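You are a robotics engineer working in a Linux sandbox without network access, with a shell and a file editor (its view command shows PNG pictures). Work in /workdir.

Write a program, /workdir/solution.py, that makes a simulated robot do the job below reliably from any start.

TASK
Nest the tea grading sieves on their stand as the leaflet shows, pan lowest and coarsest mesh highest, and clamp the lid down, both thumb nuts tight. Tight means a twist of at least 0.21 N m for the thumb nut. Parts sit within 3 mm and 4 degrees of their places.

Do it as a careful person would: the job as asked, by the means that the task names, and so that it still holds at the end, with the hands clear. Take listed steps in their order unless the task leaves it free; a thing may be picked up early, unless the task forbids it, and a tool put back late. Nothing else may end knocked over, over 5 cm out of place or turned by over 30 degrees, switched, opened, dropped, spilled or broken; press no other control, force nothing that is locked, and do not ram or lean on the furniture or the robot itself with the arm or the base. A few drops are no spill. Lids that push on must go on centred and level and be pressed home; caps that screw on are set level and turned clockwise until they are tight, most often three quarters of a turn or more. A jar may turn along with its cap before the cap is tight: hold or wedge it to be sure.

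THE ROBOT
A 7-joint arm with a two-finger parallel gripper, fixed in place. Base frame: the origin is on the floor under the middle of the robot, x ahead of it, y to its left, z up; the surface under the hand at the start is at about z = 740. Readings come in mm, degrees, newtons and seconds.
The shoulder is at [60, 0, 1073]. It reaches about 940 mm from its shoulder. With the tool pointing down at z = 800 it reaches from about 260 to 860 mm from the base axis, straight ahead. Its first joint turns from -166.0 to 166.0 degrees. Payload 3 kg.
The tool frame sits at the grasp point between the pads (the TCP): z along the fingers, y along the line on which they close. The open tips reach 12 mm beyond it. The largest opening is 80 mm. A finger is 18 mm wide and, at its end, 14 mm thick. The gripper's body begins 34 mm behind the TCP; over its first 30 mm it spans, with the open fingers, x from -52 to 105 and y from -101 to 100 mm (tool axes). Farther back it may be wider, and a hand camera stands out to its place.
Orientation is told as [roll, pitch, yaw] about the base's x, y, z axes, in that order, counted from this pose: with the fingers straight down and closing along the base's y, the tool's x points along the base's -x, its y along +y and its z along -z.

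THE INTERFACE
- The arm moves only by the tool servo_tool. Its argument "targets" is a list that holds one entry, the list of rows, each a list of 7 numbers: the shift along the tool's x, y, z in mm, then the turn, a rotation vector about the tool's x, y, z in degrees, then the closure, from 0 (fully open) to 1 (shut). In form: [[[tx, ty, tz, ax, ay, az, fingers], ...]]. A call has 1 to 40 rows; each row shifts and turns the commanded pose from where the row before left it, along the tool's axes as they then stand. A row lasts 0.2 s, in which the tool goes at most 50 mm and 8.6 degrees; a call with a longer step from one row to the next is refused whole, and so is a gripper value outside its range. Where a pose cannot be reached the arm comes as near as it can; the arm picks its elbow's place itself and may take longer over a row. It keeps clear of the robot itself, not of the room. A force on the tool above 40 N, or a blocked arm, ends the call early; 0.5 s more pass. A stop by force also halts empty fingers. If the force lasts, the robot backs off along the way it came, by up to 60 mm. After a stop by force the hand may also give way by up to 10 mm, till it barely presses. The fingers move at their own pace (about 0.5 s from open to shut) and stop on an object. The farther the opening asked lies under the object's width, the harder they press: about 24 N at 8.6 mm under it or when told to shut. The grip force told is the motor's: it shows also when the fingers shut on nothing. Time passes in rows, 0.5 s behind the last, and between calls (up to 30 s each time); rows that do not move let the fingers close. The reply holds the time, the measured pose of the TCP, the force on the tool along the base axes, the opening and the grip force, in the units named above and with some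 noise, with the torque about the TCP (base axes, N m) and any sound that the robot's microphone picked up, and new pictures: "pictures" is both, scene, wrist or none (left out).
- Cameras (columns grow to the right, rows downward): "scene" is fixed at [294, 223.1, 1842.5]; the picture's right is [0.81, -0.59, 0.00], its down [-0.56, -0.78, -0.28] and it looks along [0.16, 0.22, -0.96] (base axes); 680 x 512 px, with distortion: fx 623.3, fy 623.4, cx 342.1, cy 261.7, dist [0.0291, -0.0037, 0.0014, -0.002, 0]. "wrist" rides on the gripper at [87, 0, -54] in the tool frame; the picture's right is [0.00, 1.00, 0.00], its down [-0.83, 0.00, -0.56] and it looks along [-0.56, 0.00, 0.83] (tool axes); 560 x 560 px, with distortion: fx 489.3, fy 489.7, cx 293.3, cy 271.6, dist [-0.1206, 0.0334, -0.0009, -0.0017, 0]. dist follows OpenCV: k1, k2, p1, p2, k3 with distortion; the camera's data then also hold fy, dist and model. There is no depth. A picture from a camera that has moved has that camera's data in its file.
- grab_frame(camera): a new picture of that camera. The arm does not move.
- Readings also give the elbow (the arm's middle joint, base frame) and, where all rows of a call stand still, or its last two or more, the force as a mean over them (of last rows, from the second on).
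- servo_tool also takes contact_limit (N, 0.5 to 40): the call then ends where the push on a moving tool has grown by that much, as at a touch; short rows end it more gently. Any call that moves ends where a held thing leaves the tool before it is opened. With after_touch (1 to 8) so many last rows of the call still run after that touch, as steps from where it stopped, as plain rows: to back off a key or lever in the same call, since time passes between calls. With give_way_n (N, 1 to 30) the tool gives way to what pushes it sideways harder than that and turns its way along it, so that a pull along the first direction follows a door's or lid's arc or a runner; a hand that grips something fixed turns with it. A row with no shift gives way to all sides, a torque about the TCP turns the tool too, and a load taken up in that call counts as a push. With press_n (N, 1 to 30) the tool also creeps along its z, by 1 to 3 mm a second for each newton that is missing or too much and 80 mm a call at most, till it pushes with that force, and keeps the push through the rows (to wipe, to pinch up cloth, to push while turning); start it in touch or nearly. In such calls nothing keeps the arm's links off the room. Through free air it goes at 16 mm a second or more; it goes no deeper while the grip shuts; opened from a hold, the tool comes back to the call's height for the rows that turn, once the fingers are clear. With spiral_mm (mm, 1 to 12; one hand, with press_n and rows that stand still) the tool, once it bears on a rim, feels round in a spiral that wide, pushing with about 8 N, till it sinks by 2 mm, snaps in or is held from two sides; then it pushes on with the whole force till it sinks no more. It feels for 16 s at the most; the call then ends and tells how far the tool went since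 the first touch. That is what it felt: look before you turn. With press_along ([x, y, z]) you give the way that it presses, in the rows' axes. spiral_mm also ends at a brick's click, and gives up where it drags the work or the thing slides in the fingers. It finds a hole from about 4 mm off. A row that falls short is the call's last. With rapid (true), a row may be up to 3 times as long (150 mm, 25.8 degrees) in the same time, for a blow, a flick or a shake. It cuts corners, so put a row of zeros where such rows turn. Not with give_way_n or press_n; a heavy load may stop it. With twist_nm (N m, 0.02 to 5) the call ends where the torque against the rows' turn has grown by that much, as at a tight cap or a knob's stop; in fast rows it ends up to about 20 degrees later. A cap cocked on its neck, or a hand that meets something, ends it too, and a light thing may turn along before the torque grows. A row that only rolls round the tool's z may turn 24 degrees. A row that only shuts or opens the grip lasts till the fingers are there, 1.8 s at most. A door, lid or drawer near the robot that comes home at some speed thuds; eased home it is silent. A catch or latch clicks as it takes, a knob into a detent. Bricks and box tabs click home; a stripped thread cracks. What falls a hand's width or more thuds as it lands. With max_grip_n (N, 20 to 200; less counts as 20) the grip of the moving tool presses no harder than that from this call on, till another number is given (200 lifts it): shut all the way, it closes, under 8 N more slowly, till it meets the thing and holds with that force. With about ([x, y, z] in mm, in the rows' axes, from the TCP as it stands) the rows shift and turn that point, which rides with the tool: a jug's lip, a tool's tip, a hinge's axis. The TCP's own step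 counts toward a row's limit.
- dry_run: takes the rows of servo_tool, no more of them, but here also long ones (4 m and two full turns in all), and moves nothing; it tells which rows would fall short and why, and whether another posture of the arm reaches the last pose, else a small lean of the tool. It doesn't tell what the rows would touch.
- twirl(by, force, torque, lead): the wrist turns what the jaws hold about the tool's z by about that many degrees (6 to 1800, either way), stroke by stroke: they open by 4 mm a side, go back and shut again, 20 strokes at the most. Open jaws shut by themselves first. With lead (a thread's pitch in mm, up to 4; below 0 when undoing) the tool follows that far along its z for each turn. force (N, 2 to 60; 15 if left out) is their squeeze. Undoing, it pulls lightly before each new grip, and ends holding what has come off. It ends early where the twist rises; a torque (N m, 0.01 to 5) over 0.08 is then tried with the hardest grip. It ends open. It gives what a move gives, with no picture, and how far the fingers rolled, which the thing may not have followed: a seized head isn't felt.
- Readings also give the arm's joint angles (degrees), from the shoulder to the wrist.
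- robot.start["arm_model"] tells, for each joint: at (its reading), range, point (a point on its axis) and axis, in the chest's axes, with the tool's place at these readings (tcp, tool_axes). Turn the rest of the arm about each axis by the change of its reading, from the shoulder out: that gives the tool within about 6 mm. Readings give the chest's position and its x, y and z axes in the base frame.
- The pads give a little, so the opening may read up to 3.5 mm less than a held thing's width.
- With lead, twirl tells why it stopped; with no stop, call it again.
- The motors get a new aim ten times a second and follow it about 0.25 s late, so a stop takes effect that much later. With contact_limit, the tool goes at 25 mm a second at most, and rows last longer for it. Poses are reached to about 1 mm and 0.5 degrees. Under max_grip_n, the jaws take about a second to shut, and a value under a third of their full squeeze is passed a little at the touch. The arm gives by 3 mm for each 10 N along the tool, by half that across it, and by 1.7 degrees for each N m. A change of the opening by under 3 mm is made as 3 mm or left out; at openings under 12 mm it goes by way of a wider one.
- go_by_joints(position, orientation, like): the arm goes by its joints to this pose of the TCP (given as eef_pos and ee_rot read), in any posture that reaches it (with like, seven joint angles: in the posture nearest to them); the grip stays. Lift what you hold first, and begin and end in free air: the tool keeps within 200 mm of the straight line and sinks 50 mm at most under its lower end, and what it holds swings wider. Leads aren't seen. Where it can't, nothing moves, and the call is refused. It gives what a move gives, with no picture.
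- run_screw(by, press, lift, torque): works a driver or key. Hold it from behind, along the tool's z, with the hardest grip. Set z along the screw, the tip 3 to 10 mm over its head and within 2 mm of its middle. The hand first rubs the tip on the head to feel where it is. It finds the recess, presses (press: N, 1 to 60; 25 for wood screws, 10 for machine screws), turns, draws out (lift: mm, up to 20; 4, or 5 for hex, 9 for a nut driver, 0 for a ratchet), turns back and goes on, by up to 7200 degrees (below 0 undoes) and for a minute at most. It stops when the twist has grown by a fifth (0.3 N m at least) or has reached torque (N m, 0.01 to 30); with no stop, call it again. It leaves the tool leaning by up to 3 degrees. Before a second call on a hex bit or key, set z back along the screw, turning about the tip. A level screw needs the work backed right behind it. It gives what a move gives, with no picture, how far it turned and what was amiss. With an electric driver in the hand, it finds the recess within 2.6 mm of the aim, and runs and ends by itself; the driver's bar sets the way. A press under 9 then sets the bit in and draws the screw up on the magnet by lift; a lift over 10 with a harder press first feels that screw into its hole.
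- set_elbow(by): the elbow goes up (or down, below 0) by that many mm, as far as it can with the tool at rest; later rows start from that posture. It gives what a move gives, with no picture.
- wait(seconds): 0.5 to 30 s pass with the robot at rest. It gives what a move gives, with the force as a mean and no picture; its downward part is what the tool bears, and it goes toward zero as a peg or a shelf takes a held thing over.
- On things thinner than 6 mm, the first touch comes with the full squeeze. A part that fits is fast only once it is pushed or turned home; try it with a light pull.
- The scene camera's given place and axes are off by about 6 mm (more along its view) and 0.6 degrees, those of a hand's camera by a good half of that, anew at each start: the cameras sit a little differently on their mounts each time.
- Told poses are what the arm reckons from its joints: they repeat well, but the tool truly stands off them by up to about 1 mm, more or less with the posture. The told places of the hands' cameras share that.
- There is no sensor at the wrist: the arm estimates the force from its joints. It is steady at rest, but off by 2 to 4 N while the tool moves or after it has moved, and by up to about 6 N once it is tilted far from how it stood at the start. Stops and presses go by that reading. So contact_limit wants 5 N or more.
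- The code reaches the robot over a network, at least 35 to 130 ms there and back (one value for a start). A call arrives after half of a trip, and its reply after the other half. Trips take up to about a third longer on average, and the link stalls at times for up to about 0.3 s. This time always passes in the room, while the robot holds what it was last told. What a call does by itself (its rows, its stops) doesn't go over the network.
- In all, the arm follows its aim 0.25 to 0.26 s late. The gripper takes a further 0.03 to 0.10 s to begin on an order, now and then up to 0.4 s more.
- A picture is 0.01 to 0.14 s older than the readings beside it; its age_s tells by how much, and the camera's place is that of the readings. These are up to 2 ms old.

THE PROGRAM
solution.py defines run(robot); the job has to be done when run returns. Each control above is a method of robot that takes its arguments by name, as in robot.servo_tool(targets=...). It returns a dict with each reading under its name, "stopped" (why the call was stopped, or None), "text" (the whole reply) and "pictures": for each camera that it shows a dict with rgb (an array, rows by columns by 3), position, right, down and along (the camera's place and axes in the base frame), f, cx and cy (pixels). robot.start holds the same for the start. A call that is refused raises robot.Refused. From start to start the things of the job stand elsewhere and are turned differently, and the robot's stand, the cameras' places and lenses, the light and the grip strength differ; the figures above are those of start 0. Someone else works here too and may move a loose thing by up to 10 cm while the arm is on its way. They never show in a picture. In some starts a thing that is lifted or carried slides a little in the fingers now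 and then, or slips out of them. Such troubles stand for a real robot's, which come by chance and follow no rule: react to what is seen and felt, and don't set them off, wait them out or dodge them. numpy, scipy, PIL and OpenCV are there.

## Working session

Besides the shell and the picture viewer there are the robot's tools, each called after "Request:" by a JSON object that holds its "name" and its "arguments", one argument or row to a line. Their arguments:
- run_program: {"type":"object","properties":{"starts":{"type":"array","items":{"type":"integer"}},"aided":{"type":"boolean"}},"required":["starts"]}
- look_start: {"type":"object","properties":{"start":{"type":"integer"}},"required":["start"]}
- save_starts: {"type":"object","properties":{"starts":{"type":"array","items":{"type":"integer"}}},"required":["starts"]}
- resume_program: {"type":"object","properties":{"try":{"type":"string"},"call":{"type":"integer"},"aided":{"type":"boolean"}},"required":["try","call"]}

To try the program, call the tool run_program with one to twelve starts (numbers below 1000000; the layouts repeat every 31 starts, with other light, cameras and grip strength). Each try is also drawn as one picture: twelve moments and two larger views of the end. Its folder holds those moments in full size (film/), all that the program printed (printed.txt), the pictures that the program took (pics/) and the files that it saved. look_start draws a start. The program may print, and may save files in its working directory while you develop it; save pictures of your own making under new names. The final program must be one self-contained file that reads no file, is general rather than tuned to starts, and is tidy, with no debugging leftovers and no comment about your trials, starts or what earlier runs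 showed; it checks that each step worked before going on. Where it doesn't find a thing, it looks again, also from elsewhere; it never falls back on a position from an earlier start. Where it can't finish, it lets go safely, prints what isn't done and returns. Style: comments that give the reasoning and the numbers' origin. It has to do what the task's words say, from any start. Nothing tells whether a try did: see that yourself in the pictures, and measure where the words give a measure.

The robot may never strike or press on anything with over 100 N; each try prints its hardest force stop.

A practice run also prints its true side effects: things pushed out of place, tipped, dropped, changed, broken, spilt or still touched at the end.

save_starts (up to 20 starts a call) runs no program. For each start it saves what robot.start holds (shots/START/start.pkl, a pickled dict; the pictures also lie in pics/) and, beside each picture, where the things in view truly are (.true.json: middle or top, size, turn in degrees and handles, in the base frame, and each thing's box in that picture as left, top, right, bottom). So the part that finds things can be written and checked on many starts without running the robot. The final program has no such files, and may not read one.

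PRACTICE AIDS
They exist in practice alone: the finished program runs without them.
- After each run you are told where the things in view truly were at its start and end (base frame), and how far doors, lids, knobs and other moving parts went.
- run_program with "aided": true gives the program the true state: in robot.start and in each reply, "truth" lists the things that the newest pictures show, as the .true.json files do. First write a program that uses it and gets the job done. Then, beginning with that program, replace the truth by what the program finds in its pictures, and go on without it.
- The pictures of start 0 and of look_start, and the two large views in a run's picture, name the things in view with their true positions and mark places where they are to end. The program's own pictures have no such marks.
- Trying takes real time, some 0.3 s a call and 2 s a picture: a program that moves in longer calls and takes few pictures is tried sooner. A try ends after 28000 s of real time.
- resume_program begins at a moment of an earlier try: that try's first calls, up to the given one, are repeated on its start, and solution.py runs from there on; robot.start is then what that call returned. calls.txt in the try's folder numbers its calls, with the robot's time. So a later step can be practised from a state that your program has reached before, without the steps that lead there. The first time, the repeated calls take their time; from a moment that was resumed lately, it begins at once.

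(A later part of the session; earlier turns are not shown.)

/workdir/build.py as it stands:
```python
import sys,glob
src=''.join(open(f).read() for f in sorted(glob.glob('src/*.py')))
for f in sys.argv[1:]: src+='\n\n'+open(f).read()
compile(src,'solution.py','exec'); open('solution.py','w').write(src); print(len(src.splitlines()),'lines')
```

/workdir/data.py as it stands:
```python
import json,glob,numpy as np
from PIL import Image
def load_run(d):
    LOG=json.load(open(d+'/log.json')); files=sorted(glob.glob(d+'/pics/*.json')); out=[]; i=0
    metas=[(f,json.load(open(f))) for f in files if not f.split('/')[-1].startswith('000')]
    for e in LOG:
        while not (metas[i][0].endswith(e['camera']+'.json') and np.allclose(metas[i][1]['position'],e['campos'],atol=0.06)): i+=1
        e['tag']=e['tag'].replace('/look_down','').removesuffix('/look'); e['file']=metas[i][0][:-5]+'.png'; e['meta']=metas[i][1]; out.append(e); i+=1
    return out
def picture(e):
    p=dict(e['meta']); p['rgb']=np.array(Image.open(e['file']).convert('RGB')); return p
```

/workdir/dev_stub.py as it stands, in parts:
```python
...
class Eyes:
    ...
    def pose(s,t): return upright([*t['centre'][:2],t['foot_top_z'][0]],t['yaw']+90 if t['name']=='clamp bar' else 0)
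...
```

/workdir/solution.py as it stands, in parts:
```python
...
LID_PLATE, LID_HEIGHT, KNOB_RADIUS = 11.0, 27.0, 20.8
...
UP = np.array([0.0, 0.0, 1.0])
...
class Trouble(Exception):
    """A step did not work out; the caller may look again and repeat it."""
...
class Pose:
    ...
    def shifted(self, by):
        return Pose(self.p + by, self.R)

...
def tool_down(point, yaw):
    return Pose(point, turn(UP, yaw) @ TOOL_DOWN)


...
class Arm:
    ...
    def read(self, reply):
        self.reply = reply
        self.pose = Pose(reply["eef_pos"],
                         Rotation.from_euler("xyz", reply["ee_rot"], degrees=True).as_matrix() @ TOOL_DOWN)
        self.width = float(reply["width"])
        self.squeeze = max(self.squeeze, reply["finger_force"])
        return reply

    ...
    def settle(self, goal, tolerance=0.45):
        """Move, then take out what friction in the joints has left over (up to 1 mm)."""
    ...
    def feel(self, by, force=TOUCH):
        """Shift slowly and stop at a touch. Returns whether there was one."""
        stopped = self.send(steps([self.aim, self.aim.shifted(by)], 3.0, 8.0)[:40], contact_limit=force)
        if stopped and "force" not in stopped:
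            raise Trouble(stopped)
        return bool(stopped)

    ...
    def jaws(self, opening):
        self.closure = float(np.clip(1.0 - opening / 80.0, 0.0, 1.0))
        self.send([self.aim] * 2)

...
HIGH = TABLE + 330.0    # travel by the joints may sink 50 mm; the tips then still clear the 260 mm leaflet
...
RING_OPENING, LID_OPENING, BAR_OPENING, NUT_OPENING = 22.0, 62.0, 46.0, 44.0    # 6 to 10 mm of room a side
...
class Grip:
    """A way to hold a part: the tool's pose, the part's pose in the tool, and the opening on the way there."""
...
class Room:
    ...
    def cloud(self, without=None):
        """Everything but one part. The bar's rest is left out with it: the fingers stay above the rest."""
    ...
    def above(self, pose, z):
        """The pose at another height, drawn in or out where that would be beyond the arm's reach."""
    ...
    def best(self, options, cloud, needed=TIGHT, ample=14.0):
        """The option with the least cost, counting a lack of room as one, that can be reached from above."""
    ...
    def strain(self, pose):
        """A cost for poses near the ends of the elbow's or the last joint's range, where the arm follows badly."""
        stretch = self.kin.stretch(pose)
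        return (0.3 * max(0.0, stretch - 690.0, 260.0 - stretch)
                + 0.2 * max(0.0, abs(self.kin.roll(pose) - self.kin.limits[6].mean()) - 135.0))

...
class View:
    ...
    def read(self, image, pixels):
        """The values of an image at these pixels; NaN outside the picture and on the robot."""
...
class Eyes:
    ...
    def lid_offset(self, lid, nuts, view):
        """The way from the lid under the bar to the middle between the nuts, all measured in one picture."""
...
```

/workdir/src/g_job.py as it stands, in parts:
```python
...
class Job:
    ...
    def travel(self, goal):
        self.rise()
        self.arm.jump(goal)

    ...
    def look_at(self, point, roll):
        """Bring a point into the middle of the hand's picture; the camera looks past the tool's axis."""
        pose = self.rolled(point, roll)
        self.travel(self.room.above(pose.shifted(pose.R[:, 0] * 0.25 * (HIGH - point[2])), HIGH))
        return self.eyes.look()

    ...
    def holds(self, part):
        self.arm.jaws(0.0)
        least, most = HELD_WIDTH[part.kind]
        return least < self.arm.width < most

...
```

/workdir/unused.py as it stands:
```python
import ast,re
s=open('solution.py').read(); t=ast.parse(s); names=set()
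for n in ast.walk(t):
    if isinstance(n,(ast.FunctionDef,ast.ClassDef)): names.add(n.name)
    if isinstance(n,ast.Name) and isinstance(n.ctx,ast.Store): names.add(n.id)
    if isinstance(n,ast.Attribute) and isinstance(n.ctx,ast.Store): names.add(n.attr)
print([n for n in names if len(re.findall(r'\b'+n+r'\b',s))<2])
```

```bash
cd /workdir && grep -n -A30 "def centre_lid" src/g_job.py && grep -E "locate|feel" runs/036_start204/detail.txt runs/037_start205/detail.txt | cut -c1-190; ls runs/036_start204/pics; python build.py && awk 'length>120' solution.py | wc -l && python unused.py && grep -c -E "pickle|truth|json" solution.py
```

```text
317:    def centre_lid(self):
318-        """The strokes rock the light stand, and the lid wanders in its play. Where it has gone far, it is put back."""
319-        arm, room = self.arm, self.room
320-        lid = next(part for part in room.parts if part.kind == "lid" and part.placed)
321-        # The offset is measured to about 0.4 mm. The last try only asks for the task's 3 mm.
322-        for allowed in (1.8, 1.8, 3.0):
323-            back = self.eyes.lid_offset(lid, self.nuts.values(), self.look_at(lid.pose.p, 0.0))
324-            if np.linalg.norm(back) < allowed:
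325-                return
326-            # The knob juts out on both sides of the bar, and the tips take its upper 9 mm there.
327-            poses = [tool_down(lid.pose.p + UP * (LID_HEIGHT + 3.0), room.stand.yaw + 90.0 * side) for side in (-1, 1)]
328-            grip = room.best([Grip(pose, None, LID_OPENING, room.strain(pose)) for pose in poses], room.cloud(lid))
329-            if grip is None:
330-                break
331-            self.travel(room.above(grip.pose, HIGH))
332-            arm.jaws(LID_OPENING)
333-            arm.settle(grip.pose.shifted(UP * 40.0))
334-            if arm.feel(-UP * 40.0):
335-                raise Trouble("the fingers met something beside the lid's knob")
336-            try:
337-                if self.holds(lid):
338-                    arm.settle(grip.pose.shifted(back))
339-            finally:
340-                arm.jaws(LID_OPENING)
341-        if np.linalg.norm(back) >= 3.0:
342-            raise Trouble("the lid is off centre")
343-
344-    # ---- troubles ----------------------------------------------------------------------------
345-    def empty_hand(self):
346-        """Set down what the hand still holds. What has slipped out is sought where it will have come down."""
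347-        part = self.load
runs/036_start204/detail.txt:  922.2   locate nut True 0.84 [663.5 325.  937.6] tilt 0.0 in stand [  0.3 -79.8 197.6] ERR [ 1.5 -0.   0.1] truetilt 0
runs/036_start204/detail.txt:  922.2   locate nut True 0.80 [553.9 441.6 937.6] tilt 0.0 in stand [ -0.   80.1 197.6] ERR [0.9 0.6 0.1] truetilt 0
runs/036_start204/detail.txt:  922.2   locate lid True 0.88 [611.4 383.7 900. ] tilt 0.0 in stand [  2.4  -1.4 160. ] ERR [ 0.4 -0.3  0.5] truetilt 0
runs/036_start204/detail.txt:  932.3   feel -40.0 False z 929.1
runs/036_start204/detail.txt:  943.1   locate nut True 0.84 [663.6 325.1 937.6] tilt 0.0 in stand [  0.4 -79.9 197.6] ERR [1.6 0.1 0.1] truetilt 0
runs/036_start204/detail.txt:  943.1   locate nut True 0.82 [554.  441.8 937.6] tilt 0.0 in stand [  0.2  80.3 197.6] ERR [1.  0.8 0.1] truetilt 0
runs/036_start204/detail.txt:  943.1   locate lid True 0.83 [608.7 384.  900. ] tilt 0.0 in stand [  0.7   0.7 160. ] ERR [0.7 0.  0.5] truetilt 0
runs/037_start205/detail.txt:  887.1   locate nut True 0.82 [607.8  63.2 937.6] tilt 0.0 in stand [  1.1 -80.  197.6] ERR [ 0.8 -0.8  0.1] truetilt 0
runs/037_start205/detail.txt:  887.1   locate nut True 0.83 [595.8 222.7 937.6] tilt 0.0 in stand [ -0.7  80.  197.6] ERR [ 0.8 -1.3  0.1] truetilt 0
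runs/037_start205/detail.txt:  887.1   locate lid True 0.89 [604.3 143.  900. ] tilt 0.0 in stand [  2.7  -0.1 160. ] ERR [ 0.3 -1.   0.5] truetilt 0
runs/037_start205/detail.txt:  898.6   feel -40.0 False z 929.4
runs/037_start205/detail.txt:  909.9   locate nut True 0.82 [607.1  63.1 937.5] tilt 0.0 in stand [  0.4 -80.  197.5] ERR [ 0.1 -0.9  0. ] truetilt 0
runs/037_start205/detail.txt:  909.9   locate nut True 0.83 [595.4 222.5 937.6] tilt 0.0 in stand [ -1.1  79.8 197.6] ERR [ 0.4 -1.5  0.1] truetilt 0
runs/037_start205/detail.txt:  909.9   locate lid True 0.74 [601.2 142.5 899.9] tilt 0.0 in stand [ -0.4  -0.4 159.9] ERR [-0.8 -1.5  0.4] truetilt 0
431_wrist.json
431_wrist.png
434_wrist.json
434_wrist.png
448_wrist.json
448_wrist.png
1735 lines
0
['__matmul__']
0
```

View /workdir/runs/036_start204/film.png

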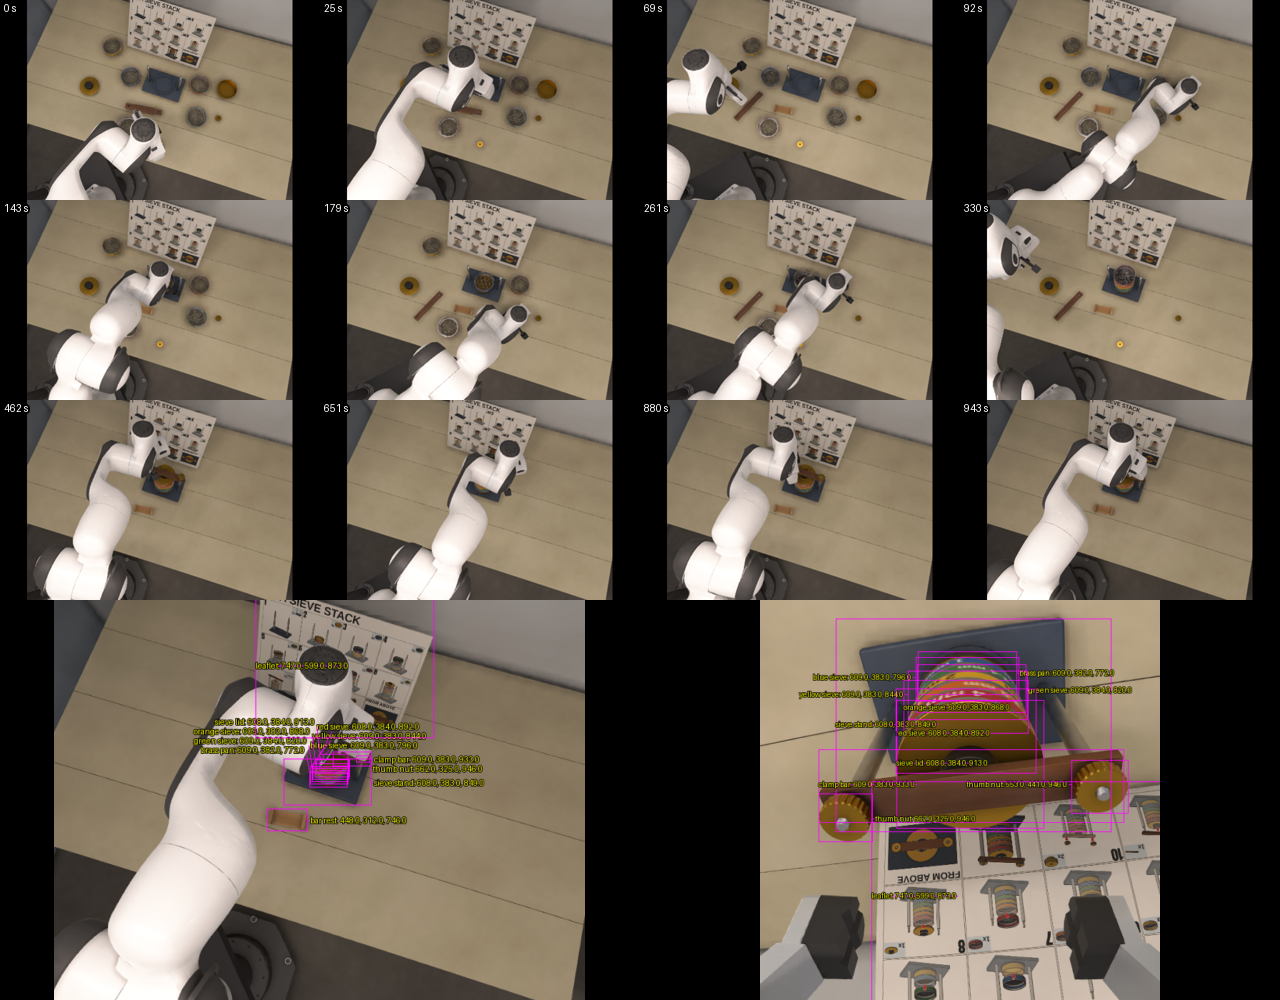

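```bash
cd /workdir && python - <<'E'
s=open('src/g_job.py').read()
a=s.index('    def centre_lid(self):'); b=s.index('    # ---- troubles')
s=s[:a]+'''    def shift_lid(self, lid, by):
        """Take the upper 9 mm of its knob, which juts out on both sides of the bar. Returns whether there is room."""
        arm, room = self.arm, self.room
        poses = [tool_down(lid.pose.p + UP * (LID_HEIGHT + 3.0), room.stand.yaw + 90.0 * side) for side in (-1, 1)]
        grip = room.best([Grip(pose, None, LID_OPENING, room.strain(pose)) for pose in poses], room.cloud(lid))
        if grip is None:
            return False
        self.travel(room.above(grip.pose, HIGH))
        arm.jaws(LID_OPENING)
        arm.settle(grip.pose.shifted(UP * 40.0))
        if arm.feel(-UP * 40.0):
            raise Trouble("the fingers met something beside the lid's knob")
        try:
            if self.holds(lid):
                arm.settle(grip.pose.shifted(by))
        finally:
            arm.jaws(LID_OPENING)    # rising with the knob would lift the whole stand
        return True

    def centre_lid(self):
        """The strokes rock the light stand, and the lid wanders in its play. Where it has gone far, it is put back."""
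        lid = next(part for part in self.room.parts if part.kind == "lid" and part.placed)
        for shifts_left in (2, 1, 0):
            back = self.eyes.lid_offset(lid, self.nuts.values(), self.look_at(lid.pose.p, 0.0))
            # The offset is measured to about 0.4 mm, so 1.8 keeps well inside the task's 3 mm.
            if np.linalg.norm(back) < 1.8 or not shifts_left or not self.shift_lid(lid, back):
                break
        if np.linalg.norm(back) >= 3.0:
            raise Trouble("the lid is off centre")

'''+s[b:]
open('src/g_job.py','w').write(s)
E
python build.py && awk 'length>120' solution.py | wc -l && python unused.py && grep -c -E "pickle|truth|json" solution.py; md5sum solution.py; rm -rf src_038; cp -r src src_038
```

```text
1738 lines
0
['__matmul__']
0
53fc1f0a2215fc207a4826237f88eb1a  solution.py
```

Request:
{"name": "run_program", "arguments": {
  "starts": [212,213,214,215,216,217,218,219,220,221,222,223],
  "aided": false
}}

```text
start 212: the program ran to its end; ended at 850 s after 364 calls; force stops 0; side effects: none; picture: runs/038_start212/film.png
truly, at the start (base frame, mm): sieve stand middle [654.0, -6.0, 849.0], turned -93.0 degrees; brass pan middle [738.0, -398.0, 756.0], turned -171.0 degrees; blue sieve middle [738.0, 211.0, 756.0], turned -92.0 degrees; green sieve middle [375.0, -204.0, 756.0], turned -115.0 degrees; yellow sieve middle [800.0, 408.0, 756.0], turned 66.0 degrees; orange sieve middle [635.0, -207.0, 756.0], turned -102.0 degrees; red sieve middle [411.0, 98.0, 756.0], turned 121.0 degrees; sieve lid middle [561.0, 364.0, 753.0], turned 156.0 degrees; clamp bar middle [528.0, 51.0, 758.0], turned -100.0 degrees; thumb nut middle [495.0, -213.0, 748.0], turned -175.0 degrees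; thumb nut middle [561.0, -363.0, 748.0], turned 58.0 degrees; bar rest middle [528.0, 51.0, 746.0], turned -100.0 degrees
truly, at the end (base frame, mm): sieve stand middle [654.0, -6.0, 849.0], turned -92.0 degrees; brass pan middle [654.0, -6.0, 772.0], turned -139.0 degrees; blue sieve middle [654.0, -5.0, 796.0], turned -109.0 degrees; green sieve middle [655.0, -5.0, 820.0], turned -98.0 degrees; yellow sieve middle [655.0, -5.0, 844.0], turned 38.0 degrees; orange sieve middle [655.0, -6.0, 868.0], turned -85.0 degrees; red sieve middle [656.0, -6.0, 892.0], turned 88.0 degrees; sieve lid middle [656.0, -6.0, 913.0], turned 119.0 degrees; clamp bar middle [655.0, -6.0, 933.0], turned -92.0 degrees; thumb nut middle [651.0, -86.0, 946.0], turned -178.0 degrees; thumb nut middle [658.0, 74.0, 946.0], turned 88.0 degrees; bar rest middle [528.0, 51.0, 746.0], turned -100.0 degrees; leaflet middle [897.0, -93.0, 873.0], turned -99.0 degrees
The sieves are nested, the lid is clamped and both nuts are tight.

start 213: the program ran to its end; ended at 1009 s after 465 calls; force stops 0; side effects: none; picture: runs/038_start213/film.png
truly, at the start (base frame, mm): sieve stand middle [510.0, 573.0, 849.0], turned -46.0 degrees; brass pan middle [846.0, 399.0, 756.0], turned 82.0 degrees; blue sieve middle [392.0, 733.0, 756.0], turned -39.0 degrees; green sieve middle [575.0, 350.0, 756.0], turned -154.0 degrees; yellow sieve middle [268.0, 840.0, 756.0], turned -16.0 degrees; orange sieve middle [666.0, 460.0, 756.0], turned -38.0 degrees; red sieve middle [293.0, 638.0, 756.0], turned -61.0 degrees; sieve lid middle [166.0, 729.0, 753.0], turned -36.0 degrees; clamp bar middle [403.0, 471.0, 758.0], turned -67.0 degrees; thumb nut middle [469.0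, 255.0, 748.0], turned -147.0 degrees; thumb nut middle [627.0, 172.0, 748.0], turned -35.0 degrees; bar rest middle [403.0, 471.0, 746.0], turned -67.0 degrees
truly, at the end (base frame, mm): sieve stand middle [509.0, 572.0, 849.0], turned -46.0 degrees; brass pan middle [509.0, 572.0, 772.0], turned 110.0 degrees; blue sieve middle [510.0, 571.0, 796.0], turned -55.0 degrees; green sieve middle [511.0, 571.0, 820.0], turned -141.0 degrees; yellow sieve middle [511.0, 571.0, 844.0], turned -41.0 degrees; orange sieve middle [510.0, 571.0, 868.0], turned -24.0 degrees; red sieve middle [509.0, 571.0, 892.0], turned -63.0 degrees; sieve lid middle [509.0, 572.0, 913.0], turned -66.0 degrees; clamp bar middle [509.0, 571.0, 933.0], turned -46.0 degrees; thumb nut middle [565.0, 515.0, 946.0], turned -142.0 degrees; thumb nut middle [453.0, 629.0, 946.0], turned -7.0 degrees; bar rest middle [406.0, 466.0, 746.0], turned -66.0 degrees; leaflet middle [715.0, 711.0, 873.0], turned -56.0 degrees
Trouble: stopped in row 4: the held thing left the tool; the commanded pose is now the measured one
Trouble: stopped in row 9: the held thing left the tool; the commanded pose is now the measured one
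Trouble: stopped in row 4: the held thing left the tool; the commanded pose is now the measured one
The sieves are nested, the lid is clamped and both nuts are tight.

start 214: the program ran to its end; ended at 973 s after 406 calls; force stops 0; side effects: none; picture: runs/038_start214/film.png
truly, at the start (base frame, mm): sieve stand middle [629.0, -53.0, 849.0], turned -107.0 degrees; brass pan middle [734.0, -426.0, 756.0], turned -56.0 degrees; blue sieve middle [683.0, 138.0, 756.0], turned -88.0 degrees; green sieve middle [504.0, -246.0, 756.0], turned -90.0 degrees; yellow sieve middle [835.0, 268.0, 756.0], turned -122.0 degrees; orange sieve middle [684.0, -269.0, 756.0], turned -82.0 degrees; red sieve middle [527.0, 150.0, 756.0], turned -86.0 degrees; sieve lid middle [555.0, 290.0, 753.0], turned -5.0 degrees; clamp bar middle [437.0, -84.0, 758.0], turned -117.0 degrees; thumb nut middle [514.0, -412.0, 748.0], turned -72.0 degrees; thumb nut middle [608.0, -405.0, 748.0], turned -155.0 degrees; bar rest middle [437.0, -84.0, 746.0], turned -117.0 degrees
truly, at the end (base frame, mm): sieve stand middle [629.0, -53.0, 849.0], turned -107.0 degrees; brass pan middle [630.0, -53.0, 772.0], turned -28.0 degrees; blue sieve middle [630.0, -52.0, 796.0], turned -105.0 degrees; green sieve middle [630.0, -52.0, 820.0], turned -72.0 degrees; yellow sieve middle [630.0, -52.0, 844.0], turned -155.0 degrees; orange sieve middle [630.0, -53.0, 868.0], turned -139.0 degrees; red sieve middle [630.0, -52.0, 892.0], turned -113.0 degrees; sieve lid middle [630.0, -52.0, 913.0], turned -42.0 degrees; clamp bar middle [629.0, -51.0, 933.0], turned 73.0 degrees; thumb nut middle [652.0, 24.0, 946.0], turned -32.0 degrees; thumb nut middle [606.0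, -129.0, 946.0], turned -138.0 degrees; bar rest middle [437.0, -84.0, 746.0], turned -117.0 degrees; leaflet middle [889.0, -80.0, 873.0], turned -80.0 degrees
The sieves are nested, the lid is clamped and both nuts are tight.

start 215: the program ran to its end; ended at 913 s after 377 calls; force stops 0; side effects: none; picture: runs/038_start215/film.png
truly, at the start (base frame, mm): sieve stand middle [672.0, 110.0, 849.0], turned -93.0 degrees; brass pan middle [661.0, -319.0, 756.0], turned 115.0 degrees; blue sieve middle [703.0, 313.0, 756.0], turned -97.0 degrees; green sieve middle [557.0, -89.0, 756.0], turned -94.0 degrees; yellow sieve middle [643.0, 507.0, 756.0], turned 99.0 degrees; orange sieve middle [727.0, -121.0, 756.0], turned 19.0 degrees; red sieve middle [565.0, 342.0, 756.0], turned -86.0 degrees; sieve lid middle [395.0, 330.0, 753.0], turned -58.0 degrees; clamp bar middle [486.0, 127.0, 758.0], turned -85.0 degrees; thumb nut middle [410.0, -95.0, 748.0], turned 16.0 degrees; thumb nut middle [445.0, -16.0, 748.0], turned -96.0 degrees
truly, at the end (base frame, mm): sieve stand middle [672.0, 110.0, 849.0], turned -93.0 degrees; brass pan middle [673.0, 110.0, 772.0], turned 147.0 degrees; blue sieve middle [672.0, 110.0, 796.0], turned -110.0 degrees; green sieve middle [672.0, 110.0, 820.0], turned -82.0 degrees; yellow sieve middle [672.0, 110.0, 844.0], turned 61.0 degrees; orange sieve middle [672.0, 111.0, 868.0], turned 36.0 degrees; red sieve middle [672.0, 111.0, 892.0], turned -114.0 degrees; sieve lid middle [671.0, 111.0, 913.0], turned -91.0 degrees; clamp bar middle [671.0, 111.0, 933.0], turned -93.0 degrees; thumb nut middle [676.0, 190.0, 946.0], turned 30.0 degrees; thumb nut middle [667.0, 30.0, 946.0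], turned -107.0 degrees; bar rest middle [486.0, 127.0, 746.0], turned -85.0 degrees; leaflet middle [928.0, 171.0, 873.0], turned -94.0 degrees
Trouble: the nut has moved
The sieves are nested, the lid is clamped and both nuts are tight.

start 216: the program ran to its end; ended at 919 s after 417 calls; force stops 0; side effects: none; picture: runs/038_start216/film.png
truly, at the start (base frame, mm): sieve stand middle [637.0, 149.0, 849.0], turned -82.0 degrees; brass pan middle [724.0, -269.0, 756.0], turned 170.0 degrees; blue sieve middle [627.0, 348.0, 756.0], turned -83.0 degrees; green sieve middle [458.0, -154.0, 756.0], turned -65.0 degrees; yellow sieve middle [752.0, 535.0, 756.0], turned -75.0 degrees; orange sieve middle [661.0, -99.0, 756.0], turned -61.0 degrees; red sieve middle [347.0, 251.0, 756.0], turned -67.0 degrees; sieve lid middle [456.0, 486.0, 753.0], turned 151.0 degrees; clamp bar middle [485.0, 216.0, 758.0], turned -97.0 degrees; thumb nut middle [408.0, 16.0, 748.0], turned -88.0 degrees; thumb nut middle [578.0, -334.0, 748.0], turned -34.0 degrees; bar rest middle [485.0, 216.0, 746.0], turned -97.0 degrees
truly, at the end (base frame, mm): sieve stand middle [637.0, 149.0, 849.0], turned -81.0 degrees; brass pan middle [637.0, 149.0, 772.0], turned -151.0 degrees; blue sieve middle [637.0, 149.0, 796.0], turned -105.0 degrees; green sieve middle [637.0, 150.0, 820.0], turned -32.0 degrees; yellow sieve middle [638.0, 149.0, 844.0], turned -98.0 degrees; orange sieve middle [638.0, 149.0, 868.0], turned -39.0 degrees; red sieve middle [637.0, 149.0, 892.0], turned -94.0 degrees; sieve lid middle [636.0, 149.0, 913.0], turned 115.0 degrees; clamp bar middle [637.0, 149.0, 933.0], turned 99.0 degrees; thumb nut middle [649.0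, 70.0, 946.0], turned -91.0 degrees; thumb nut middle [624.0, 228.0, 946.0], turned 8.0 degrees; bar rest middle [485.0, 216.0, 746.0], turned -97.0 degrees; leaflet middle [893.0, 109.0, 873.0], turned -89.0 degrees
Trouble: the blue sieve sits askew in the hand
Trouble: stopped in row 4: the held thing left the tool; the commanded pose is now the measured one
The sieves are nested, the lid is clamped and both nuts are tight.

start 217: the program ran to its end; ended at 863 s after 371 calls; force stops 0; side effects: none; picture: runs/038_start217/film.png
truly, at the start (base frame, mm): sieve stand middle [555.0, 557.0, 849.0], turned -55.0 degrees; brass pan middle [698.0, 124.0, 756.0], turned -1.0 degrees; blue sieve middle [430.0, 699.0, 756.0], turned -45.0 degrees; green sieve middle [605.0, 341.0, 756.0], turned 38.0 degrees; yellow sieve middle [350.0, 815.0, 756.0], turned -129.0 degrees; orange sieve middle [706.0, 424.0, 756.0], turned -42.0 degrees; red sieve middle [262.0, 567.0, 756.0], turned 159.0 degrees; sieve lid middle [129.0, 684.0, 753.0], turned -35.0 degrees; clamp bar middle [432.0, 460.0, 758.0], turned -41.0 degrees; thumb nut middle [640.0, 219.0, 748.0], turned -59.0 degrees; thumb nut middle [503.0, 259.0, 748.0], turned 97.0 degrees
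truly, at the end (base frame, mm): sieve stand middle [554.0, 556.0, 849.0], turned -55.0 degrees; brass pan middle [555.0, 557.0, 772.0], turned 29.0 degrees; blue sieve middle [554.0, 557.0, 796.0], turned -54.0 degrees; green sieve middle [554.0, 557.0, 820.0], turned 48.0 degrees; yellow sieve middle [553.0, 556.0, 844.0], turned -158.0 degrees; orange sieve middle [553.0, 557.0, 868.0], turned -32.0 degrees; red sieve middle [554.0, 557.0, 892.0], turned 135.0 degrees; sieve lid middle [553.0, 557.0, 913.0], turned -74.0 degrees; clamp bar middle [553.0, 557.0, 933.0], turned -56.0 degrees; thumb nut middle [508.0, 622.0, 946.0], turned -20.0 degrees; thumb nut middle [599.0, 490.0, 946.0], turned 99.0 degrees; bar rest middle [432.0, 460.0, 746.0], turned -41.0 degrees; leaflet middle [806.0, 634.0, 873.0], turned -37.0 degrees
Trouble: the bar has moved
The sieves are nested, the lid is clamped and both nuts are tight.

start 218: the program ran to its end; ended at 927 s after 398 calls; force stops 0; side effects: none; picture: runs/038_start218/film.png
truly, at the start (base frame, mm): sieve stand middle [687.0, 39.0, 849.0], turned -88.0 degrees; brass pan middle [882.0, -224.0, 756.0], turned -106.0 degrees; blue sieve middle [747.0, 276.0, 756.0], turned -110.0 degrees; green sieve middle [571.0, -153.0, 756.0], turned -88.0 degrees; yellow sieve middle [728.0, 501.0, 756.0], turned 173.0 degrees; orange sieve middle [737.0, -187.0, 756.0], turned -72.0 degrees; red sieve middle [580.0, 236.0, 756.0], turned -90.0 degrees; sieve lid middle [578.0, 378.0, 753.0], turned -160.0 degrees; clamp bar middle [545.0, 54.0, 758.0], turned -98.0 degrees; thumb nut middle [521.0, -388.0, 748.0], turned 171.0 degrees; thumb nut middle [564.0, -276.0, 748.0], turned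 27.0 degrees; bar rest middle [545.0, 54.0, 746.0], turned -98.0 degrees
truly, at the end (base frame, mm): sieve stand middle [687.0, 38.0, 849.0], turned -88.0 degrees; brass pan middle [688.0, 39.0, 772.0], turned -92.0 degrees; blue sieve middle [687.0, 39.0, 796.0], turned -117.0 degrees; green sieve middle [687.0, 39.0, 820.0], turned -67.0 degrees; yellow sieve middle [688.0, 38.0, 844.0], turned 140.0 degrees; orange sieve middle [687.0, 39.0, 868.0], turned -126.0 degrees; red sieve middle [687.0, 39.0, 892.0], turned -113.0 degrees; sieve lid middle [688.0, 39.0, 913.0], turned 167.0 degrees; clamp bar middle [687.0, 38.0, 933.0], turned -88.0 degrees; thumb nut middle [685.0, 118.0, 946.0], turned -149.0 degrees; thumb nut middle [689.0, -42.0, 946.0], turned 40.0 degrees; bar rest middle [545.0, 54.0, 746.0], turned -98.0 degrees; leaflet middle [956.0, 116.0, 873.0], turned -86.0 degrees
Trouble: the orange sieve has moved
The sieves are nested, the lid is clamped and both nuts are tight.

start 219: the program ran to its end; ended at 912 s after 384 calls; force stops 0; side effects: none; picture: runs/038_start219/film.png
truly, at the start (base frame, mm): sieve stand middle [572.0, -452.0, 849.0], turned -126.0 degrees; brass pan middle [422.0, -663.0, 756.0], turned 50.0 degrees; blue sieve middle [765.0, -376.0, 756.0], turned 132.0 degrees; green sieve middle [413.0, -230.0, 756.0], turned -25.0 degrees; yellow sieve middle [775.0, -143.0, 756.0], turned 63.0 degrees; orange sieve middle [210.0, -606.0, 756.0], turned 86.0 degrees; red sieve middle [660.0, -248.0, 756.0], turned -132.0 degrees; sieve lid middle [592.0, -62.0, 753.0], turned -101.0 degrees; clamp bar middle [480.0, -352.0, 758.0], turned -138.0 degrees; thumb nut middle [362.0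, -389.0, 748.0], turned 169.0 degrees; thumb nut middle [383.0, -461.0, 748.0], turned 44.0 degrees; bar rest middle [480.0, -352.0, 746.0], turned -138.0 degrees
truly, at the end (base frame, mm): sieve stand middle [571.0, -452.0, 849.0], turned -126.0 degrees; brass pan middle [572.0, -451.0, 772.0], turned 73.0 degrees; blue sieve middle [573.0, -451.0, 796.0], turned 122.0 degrees; green sieve middle [572.0, -451.0, 820.0], turned -35.0 degrees; yellow sieve middle [572.0, -451.0, 844.0], turned 34.0 degrees; orange sieve middle [572.0, -451.0, 868.0], turned 116.0 degrees; red sieve middle [571.0, -452.0, 892.0], turned -152.0 degrees; sieve lid middle [571.0, -450.0, 913.0], turned -137.0 degrees; clamp bar middle [572.0, -451.0, 933.0], turned -126.0 degrees; thumb nut middle [618.0, -387.0, 946.0], turned 172.0 degrees; thumb nut middle [524.0, -516.0, 946.0], turned 43.0 degrees; bar rest middle [480.0, -352.0, 746.0], turned -138.0 degrees; leaflet middle [784.0, -627.0, 873.0], turned -138.0 degrees
Trouble: the orange sieve has moved
The sieves are nested, the lid is clamped and both nuts are tight.

start 220: the program ran to its end; ended at 881 s after 396 calls; force stops 0; side effects: none; picture: runs/038_start220/film.png
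truly, at the start (base frame, mm): sieve stand middle [454.0, 538.0, 849.0], turned -49.0 degrees; brass pan middle [772.0, 370.0, 756.0], turned -59.0 degrees; blue sieve middle [340.0, 700.0, 756.0], turned -42.0 degrees; green sieve middle [343.0, 300.0, 756.0], turned -160.0 degrees; yellow sieve middle [155.0, 801.0, 756.0], turned -86.0 degrees; orange sieve middle [578.0, 358.0, 756.0], turned -34.0 degrees; red sieve middle [263.0, 603.0, 756.0], turned -45.0 degrees; sieve lid middle [108.0, 633.0, 753.0], turned 147.0 degrees; clamp bar middle [384.0, 441.0, 758.0], turned -52.0 degrees; thumb nut middle [676.0, 275.0, 748.0], turned 43.0 degrees; thumb nut middle [531.0, 228.0, 748.0], turned 104.0 degrees
truly, at the end (base frame, mm): sieve stand middle [454.0, 538.0, 849.0], turned -49.0 degrees; brass pan middle [454.0, 539.0, 772.0], turned -27.0 degrees; blue sieve middle [453.0, 539.0, 796.0], turned -30.0 degrees; green sieve middle [454.0, 539.0, 820.0], turned -157.0 degrees; yellow sieve middle [454.0, 540.0, 844.0], turned -119.0 degrees; orange sieve middle [454.0, 539.0, 868.0], turned -17.0 degrees; red sieve middle [454.0, 539.0, 892.0], turned -63.0 degrees; sieve lid middle [455.0, 539.0, 913.0], turned 110.0 degrees; clamp bar middle [455.0, 539.0, 933.0], turned -48.0 degrees; thumb nut middle [401.0, 598.0, 946.0], turned 67.0 degrees; thumb nut middle [507.0, 478.0, 946.0], turned 114.0 degrees; bar rest middle [384.0, 441.0, 746.0], turned -52.0 degrees; leaflet middle [577.0, 785.0, 873.0], turned -36.0 degrees
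The sieves are nested, the lid is clamped and both nuts are tight.

start 221: the program ran to its end; ended at 911 s after 378 calls; force stops 0; side effects: none; picture: runs/038_start221/film.png
truly, at the start (base frame, mm): sieve stand middle [566.0, -424.0, 849.0], turned -135.0 degrees; brass pan middle [343.0, -644.0, 756.0], turned 79.0 degrees; blue sieve middle [755.0, -313.0, 756.0], turned -129.0 degrees; green sieve middle [281.0, -477.0, 756.0], turned 61.0 degrees; yellow sieve middle [841.0, -135.0, 756.0], turned 66.0 degrees; orange sieve middle [491.0, -591.0, 756.0], turned -135.0 degrees; red sieve middle [597.0, -177.0, 756.0], turned -147.0 degrees; sieve lid middle [677.0, -1.0, 753.0], turned 148.0 degrees; clamp bar middle [459.0, -335.0, 758.0], turned -144.0 degrees; thumb nut middle [360.0, -288.0, 748.0], turned -144.0 degrees; bar rest middle [459.0, -335.0, 746.0], turned -144.0 degrees
truly, at the end (base frame, mm): sieve stand middle [565.0, -424.0, 849.0], turned -135.0 degrees; brass pan middle [566.0, -424.0, 772.0], turned 105.0 degrees; blue sieve middle [567.0, -424.0, 796.0], turned -144.0 degrees; green sieve middle [566.0, -424.0, 820.0], turned 85.0 degrees; yellow sieve middle [566.0, -423.0, 844.0], turned 36.0 degrees; orange sieve middle [567.0, -424.0, 868.0], turned -120.0 degrees; red sieve middle [566.0, -424.0, 892.0], turned -168.0 degrees; sieve lid middle [566.0, -425.0, 913.0], turned 108.0 degrees; clamp bar middle [566.0, -424.0, 933.0], turned -135.0 degrees; thumb nut middle [622.0, -368.0, 946.0], turned 172.0 degrees; thumb nut middle [508.0, -481.0, 946.0], turned -164.0 degrees; bar rest middle [459.0, -335.0, 746.0], turned -144.0 degrees; leaflet middle [724.0, -631.0, 873.0], turned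 -130.0 degrees
Trouble: stopped in row 4: the held thing left the tool; the commanded pose is now the measured one
The sieves are nested, the lid is clamped and both nuts are tight.

start 222: the program ran to its end; ended at 663 s after 372 calls; force stops 0; side effects: none; picture: runs/038_start222/film.png
truly, at the start (base frame, mm): sieve stand middle [717.0, -16.0, 849.0], turned -104.0 degrees; brass pan middle [866.0, -329.0, 756.0], turned 80.0 degrees; blue sieve middle [709.0, 217.0, 756.0], turned -93.0 degrees; green sieve middle [461.0, -230.0, 756.0], turned 164.0 degrees; yellow sieve middle [749.0, 394.0, 756.0], turned 64.0 degrees; orange sieve middle [594.0, -444.0, 756.0], turned 95.0 degrees; red sieve middle [531.0, 199.0, 756.0], turned -129.0 degrees; sieve lid middle [524.0, 373.0, 753.0], turned -74.0 degrees; clamp bar middle [579.0, -17.0, 758.0], turned -98.0 degrees; thumb nut middle [469.0, -33.0, 748.0], turned -28.0 degrees; thumb nut middle [648.0, -344.0, 748.0], turned -21.0 degrees; bar rest middle [579.0, -17.0, 746.0], turned -98.0 degrees
truly, at the end (base frame, mm): sieve stand middle [717.0, -16.0, 849.0], turned -104.0 degrees; brass pan middle [718.0, -16.0, 772.0], turned 98.0 degrees; blue sieve middle [719.0, -16.0, 796.0], turned -116.0 degrees; green sieve middle [719.0, -16.0, 820.0], turned -174.0 degrees; yellow sieve middle [718.0, -15.0, 844.0], turned 26.0 degrees; orange sieve middle [718.0, -16.0, 868.0], turned 133.0 degrees; red sieve middle [718.0, -15.0, 892.0], turned -158.0 degrees; sieve lid middle [718.0, -16.0, 913.0], turned -109.0 degrees; clamp bar middle [602.0, -105.0, 752.0], turned 87.0 degrees; thumb nut middle [469.0, -33.0, 748.0], turned -28.0 degrees; thumb nut middle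 [648.0, -344.0, 748.0], turned -21.0 degrees; bar rest middle [579.0, -17.0, 746.0], turned -98.0 degrees
Trouble: stopped in row 29: the held thing left the tool; the commanded pose is now the measured one
Trouble: the bar has moved
Trouble: the bar has moved
Trouble: the bar has moved
Trouble: the bar has moved
Trouble: the bar has moved
Trouble: the bar has moved
Trouble: the bar has moved
Trouble: the bar has moved
Trouble: the bar has moved
Trouble: the bar has moved
Trouble: the bar has moved
Trouble: the bar has moved
Trouble: the bar has moved
Trouble: the bar has moved
Not done: put the bar on, put the right nut on, put the left nut on, tighten the right nut, tighten the left nut, check that the lid is centred

start 223: the program ran to its end; ended at 836 s after 355 calls; force stops 0; side effects: none; picture: runs/038_start223/film.png
truly, at the start (base frame, mm): sieve stand middle [588.0, 52.0, 849.0], turned -87.0 degrees; brass pan middle [763.0, -316.0, 756.0], turned 77.0 degrees; blue sieve middle [640.0, 280.0, 756.0], turned 11.0 degrees; green sieve middle [296.0, -79.0, 756.0], turned 18.0 degrees; yellow sieve middle [814.0, 428.0, 756.0], turned -61.0 degrees; orange sieve middle [580.0, -158.0, 756.0], turned -101.0 degrees; red sieve middle [435.0, 262.0, 756.0], turned 179.0 degrees; sieve lid middle [519.0, 481.0, 753.0], turned -77.0 degrees; clamp bar middle [471.0, 83.0, 758.0], turned -94.0 degrees; thumb nut middle [523.0, -285.0, 748.0], turned -69.0 degrees; thumb nut middle [447.0, -115.0, 748.0], turned -155.0 degrees; bar rest middle [471.0, 83.0, 746.0], turned -94.0 degrees
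truly, at the end (base frame, mm): sieve stand middle [588.0, 52.0, 849.0], turned -87.0 degrees; brass pan middle [588.0, 53.0, 772.0], turned 111.0 degrees; blue sieve middle [589.0, 52.0, 796.0], turned -8.0 degrees; green sieve middle [589.0, 52.0, 820.0], turned 152.0 degrees; yellow sieve middle [588.0, 52.0, 844.0], turned -82.0 degrees; orange sieve middle [587.0, 53.0, 868.0], turned -77.0 degrees; red sieve middle [587.0, 52.0, 892.0], turned 154.0 degrees; sieve lid middle [588.0, 53.0, 913.0], turned -118.0 degrees; clamp bar middle [588.0, 52.0, 933.0], turned -87.0 degrees; thumb nut middle [583.0, 132.0, 946.0], turned -36.0 degrees; thumb nut middle [592.0, -28.0, 946.0], turned -153.0 degrees; bar rest middle [471.0, 83.0, 746.0], turned -94.0 degrees; leaflet middle [860.0, 109.0, 873.0], turned -93.0 degrees
The sieves are nested, the lid is clamped and both nuts are tight.
```

View /workdir/runs/038_start222/film.png

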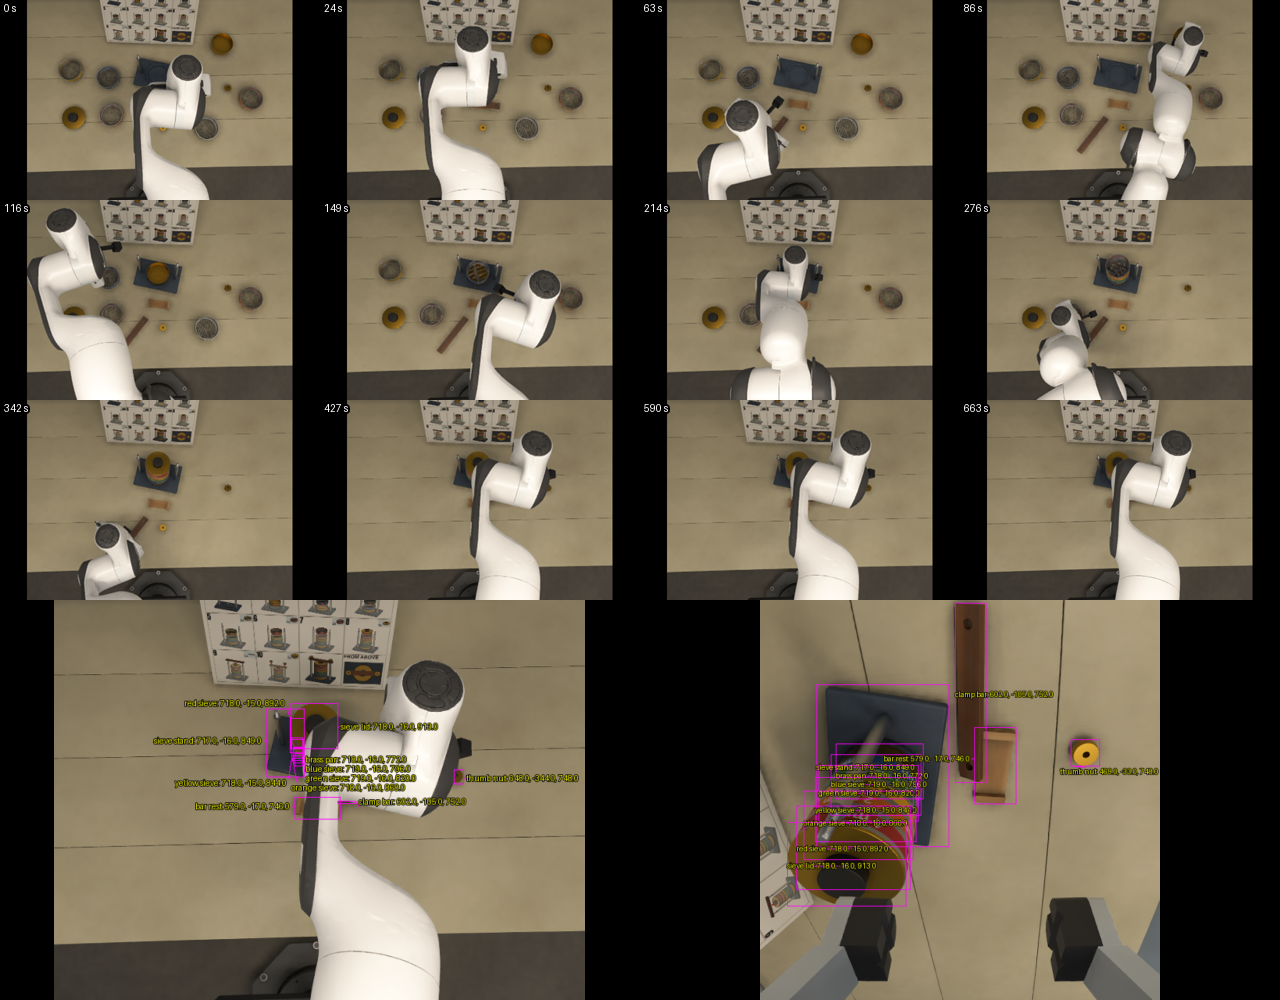

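```bash
cd /workdir; cat sheet2.py; ls runs/038_start222/pics | grep png | tail -62 | tr '\n' ' '; sed -n '225,290p' runs/038_start222/calls.txt | tr '\n' ';'
```

```text
import sys,cv2,numpy as np
from data import *
d=sys.argv[1]; L=load_run(d); ims=[cv2.resize(cv2.imread(L[int(i)]['file']),(320,320),interpolation=cv2.INTER_AREA) for i in sys.argv[2:]]
for im,i in zip(ims,sys.argv[2:]): cv2.putText(im,i,(5,20),0,.6,(0,0,255),2)
while len(ims)%4: ims.append(ims[0]*0)
cv2.imwrite('v/s.png',np.vstack([np.hstack(ims[i:i+4]) for i in range(0,len(ims),4)]))
231_wrist.png 234_wrist.png 239_wrist.png 241_wrist.png 247_wrist.png 254_wrist.png 256_wrist.png 258_wrist.png 262_wrist.png 264_wrist.png 268_wrist.png 270_wrist.png 274_wrist.png 276_wrist.png 280_wrist.png 282_wrist.png 286_wrist.png 288_wrist.png 292_wrist.png 294_wrist.png 298_wrist.png 300_wrist.png 304_wrist.png 306_wrist.png 310_wrist.png 312_wrist.png 315_wrist.png 318_wrist.png 322_wrist.png 324_wrist.png 327_wrist.png 329_wrist.png 334_wrist.png 336_wrist.png 339_wrist.png 341_wrist.png 345_wrist.png 348_wrist.png 351_wrist.png 353_wrist.png 357_wrist.png 359_wrist.png 363_wrist.png 365_wrist.png 369_wrist.png 371_wrist.png 374_wrist.png 376_wrist.png 381_wrist.png 383_wrist.png 386_wrist.png 388_wrist.png 392_wrist.png 394_wrist.png 398_wrist.png 400_wrist.png 404_wrist.png 406_wrist.png 409_wrist.png 411_wrist.png 416_wrist.png 418_wrist.png 225 378.7 s servo_tool;226 378.8 s grab_frame;227 380.6 s servo_tool;228 380.7 s grab_frame;229 384.1 s servo_tool;230 387.2 s go_by_joints;231 387.3 s grab_frame;232 390.4 s go_by_joints;233 390.5 s grab_frame;234 397.0 s go_by_joints;235 397.9 s servo_tool;236 400.3 s servo_tool;237 400.4 s grab_frame;238 402.2 s servo_tool;239 402.2 s grab_frame;240 405.6 s servo_tool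;241 408.8 s go_by_joints;242 408.8 s grab_frame;243 411.9 s go_by_joints;244 412.0 s grab_frame;245 418.4 s go_by_joints;246 419.4 s servo_tool;247 421.7 s servo_tool;248 421.8 s grab_frame;249 423.6 s servo_tool;250 423.7 s grab_frame;251 427.1 s servo_tool;252 430.2 s go_by_joints;253 430.3 s grab_frame;254 433.4 s go_by_joints;255 433.4 s grab_frame;256 439.9 s go_by_joints;257 440.8 s servo_tool;258 443.2 s servo_tool;259 443.2 s grab_frame;260 445.0 s servo_tool;261 445.1 s grab_frame;262 448.5 s servo_tool;263 451.6 s go_by_joints;264 451.7 s grab_frame;265 454.8 s go_by_joints;266 454.9 s grab_frame;267 461.3 s go_by_joints;268 462.3 s servo_tool;269 464.6 s servo_tool;270 464.7 s grab_frame;271 466.5 s servo_tool;272 466.6 s grab_frame;273 470.0 s servo_tool;274 473.1 s go_by_joints;275 473.1 s grab_frame;276 476.3 s go_by_joints;277 476.3 s grab_frame;278 482.8 s go_by_joints;279 483.8 s servo_tool;280 486.1 s servo_tool;281 486.2 s grab_frame;282 488.0 s servo_tool;283 488.0 s grab_frame;284 491.4 s servo_tool;285 494.7 s go_by_joints;286 494.7 s grab_frame;287 497.9 s go_by_joints;288 497.9 s grab_frame;289 504.4 s go_by_joints;290 505.3 s servo_tool;
```

```bash
cd /workdir && python - <<'E'
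import cv2,numpy as np
ims=[cv2.imread(f'runs/038_start222/pics/{n}_wrist.png') for n in (256,258,262,264)]
cv2.imwrite('v/s.png',np.vstack([np.hstack(ims[:2]),np.hstack(ims[2:])]))
E
sed -n '205,226p' runs/038_start222/calls.txt | tr '\n' ';'; ls runs/038_start222/pics | grep png | tail -68 | head -8
```

```text
205 343.9 s servo_tool;206 344.0 s grab_frame;207 344.8 s servo_tool;208 345.6 s servo_tool;209 347.7 s servo_tool;210 348.9 s servo_tool;211 350.2 s servo_tool;212 350.3 s grab_frame;213 356.6 s servo_tool;214 357.6 s servo_tool;215 358.7 s servo_tool;216 360.1 s servo_tool;217 362.7 s go_by_joints;218 362.8 s grab_frame;219 365.9 s go_by_joints;220 366.0 s grab_frame;221 368.1 s go_by_joints;222 368.2 s grab_frame;223 375.4 s go_by_joints;224 376.4 s servo_tool;225 378.7 s servo_tool;226 378.8 s grab_frame;204_wrist.png
207_wrist.png
211_wrist.png
214_wrist.png
220_wrist.png
222_wrist.png
231_wrist.png
234_wrist.png
```

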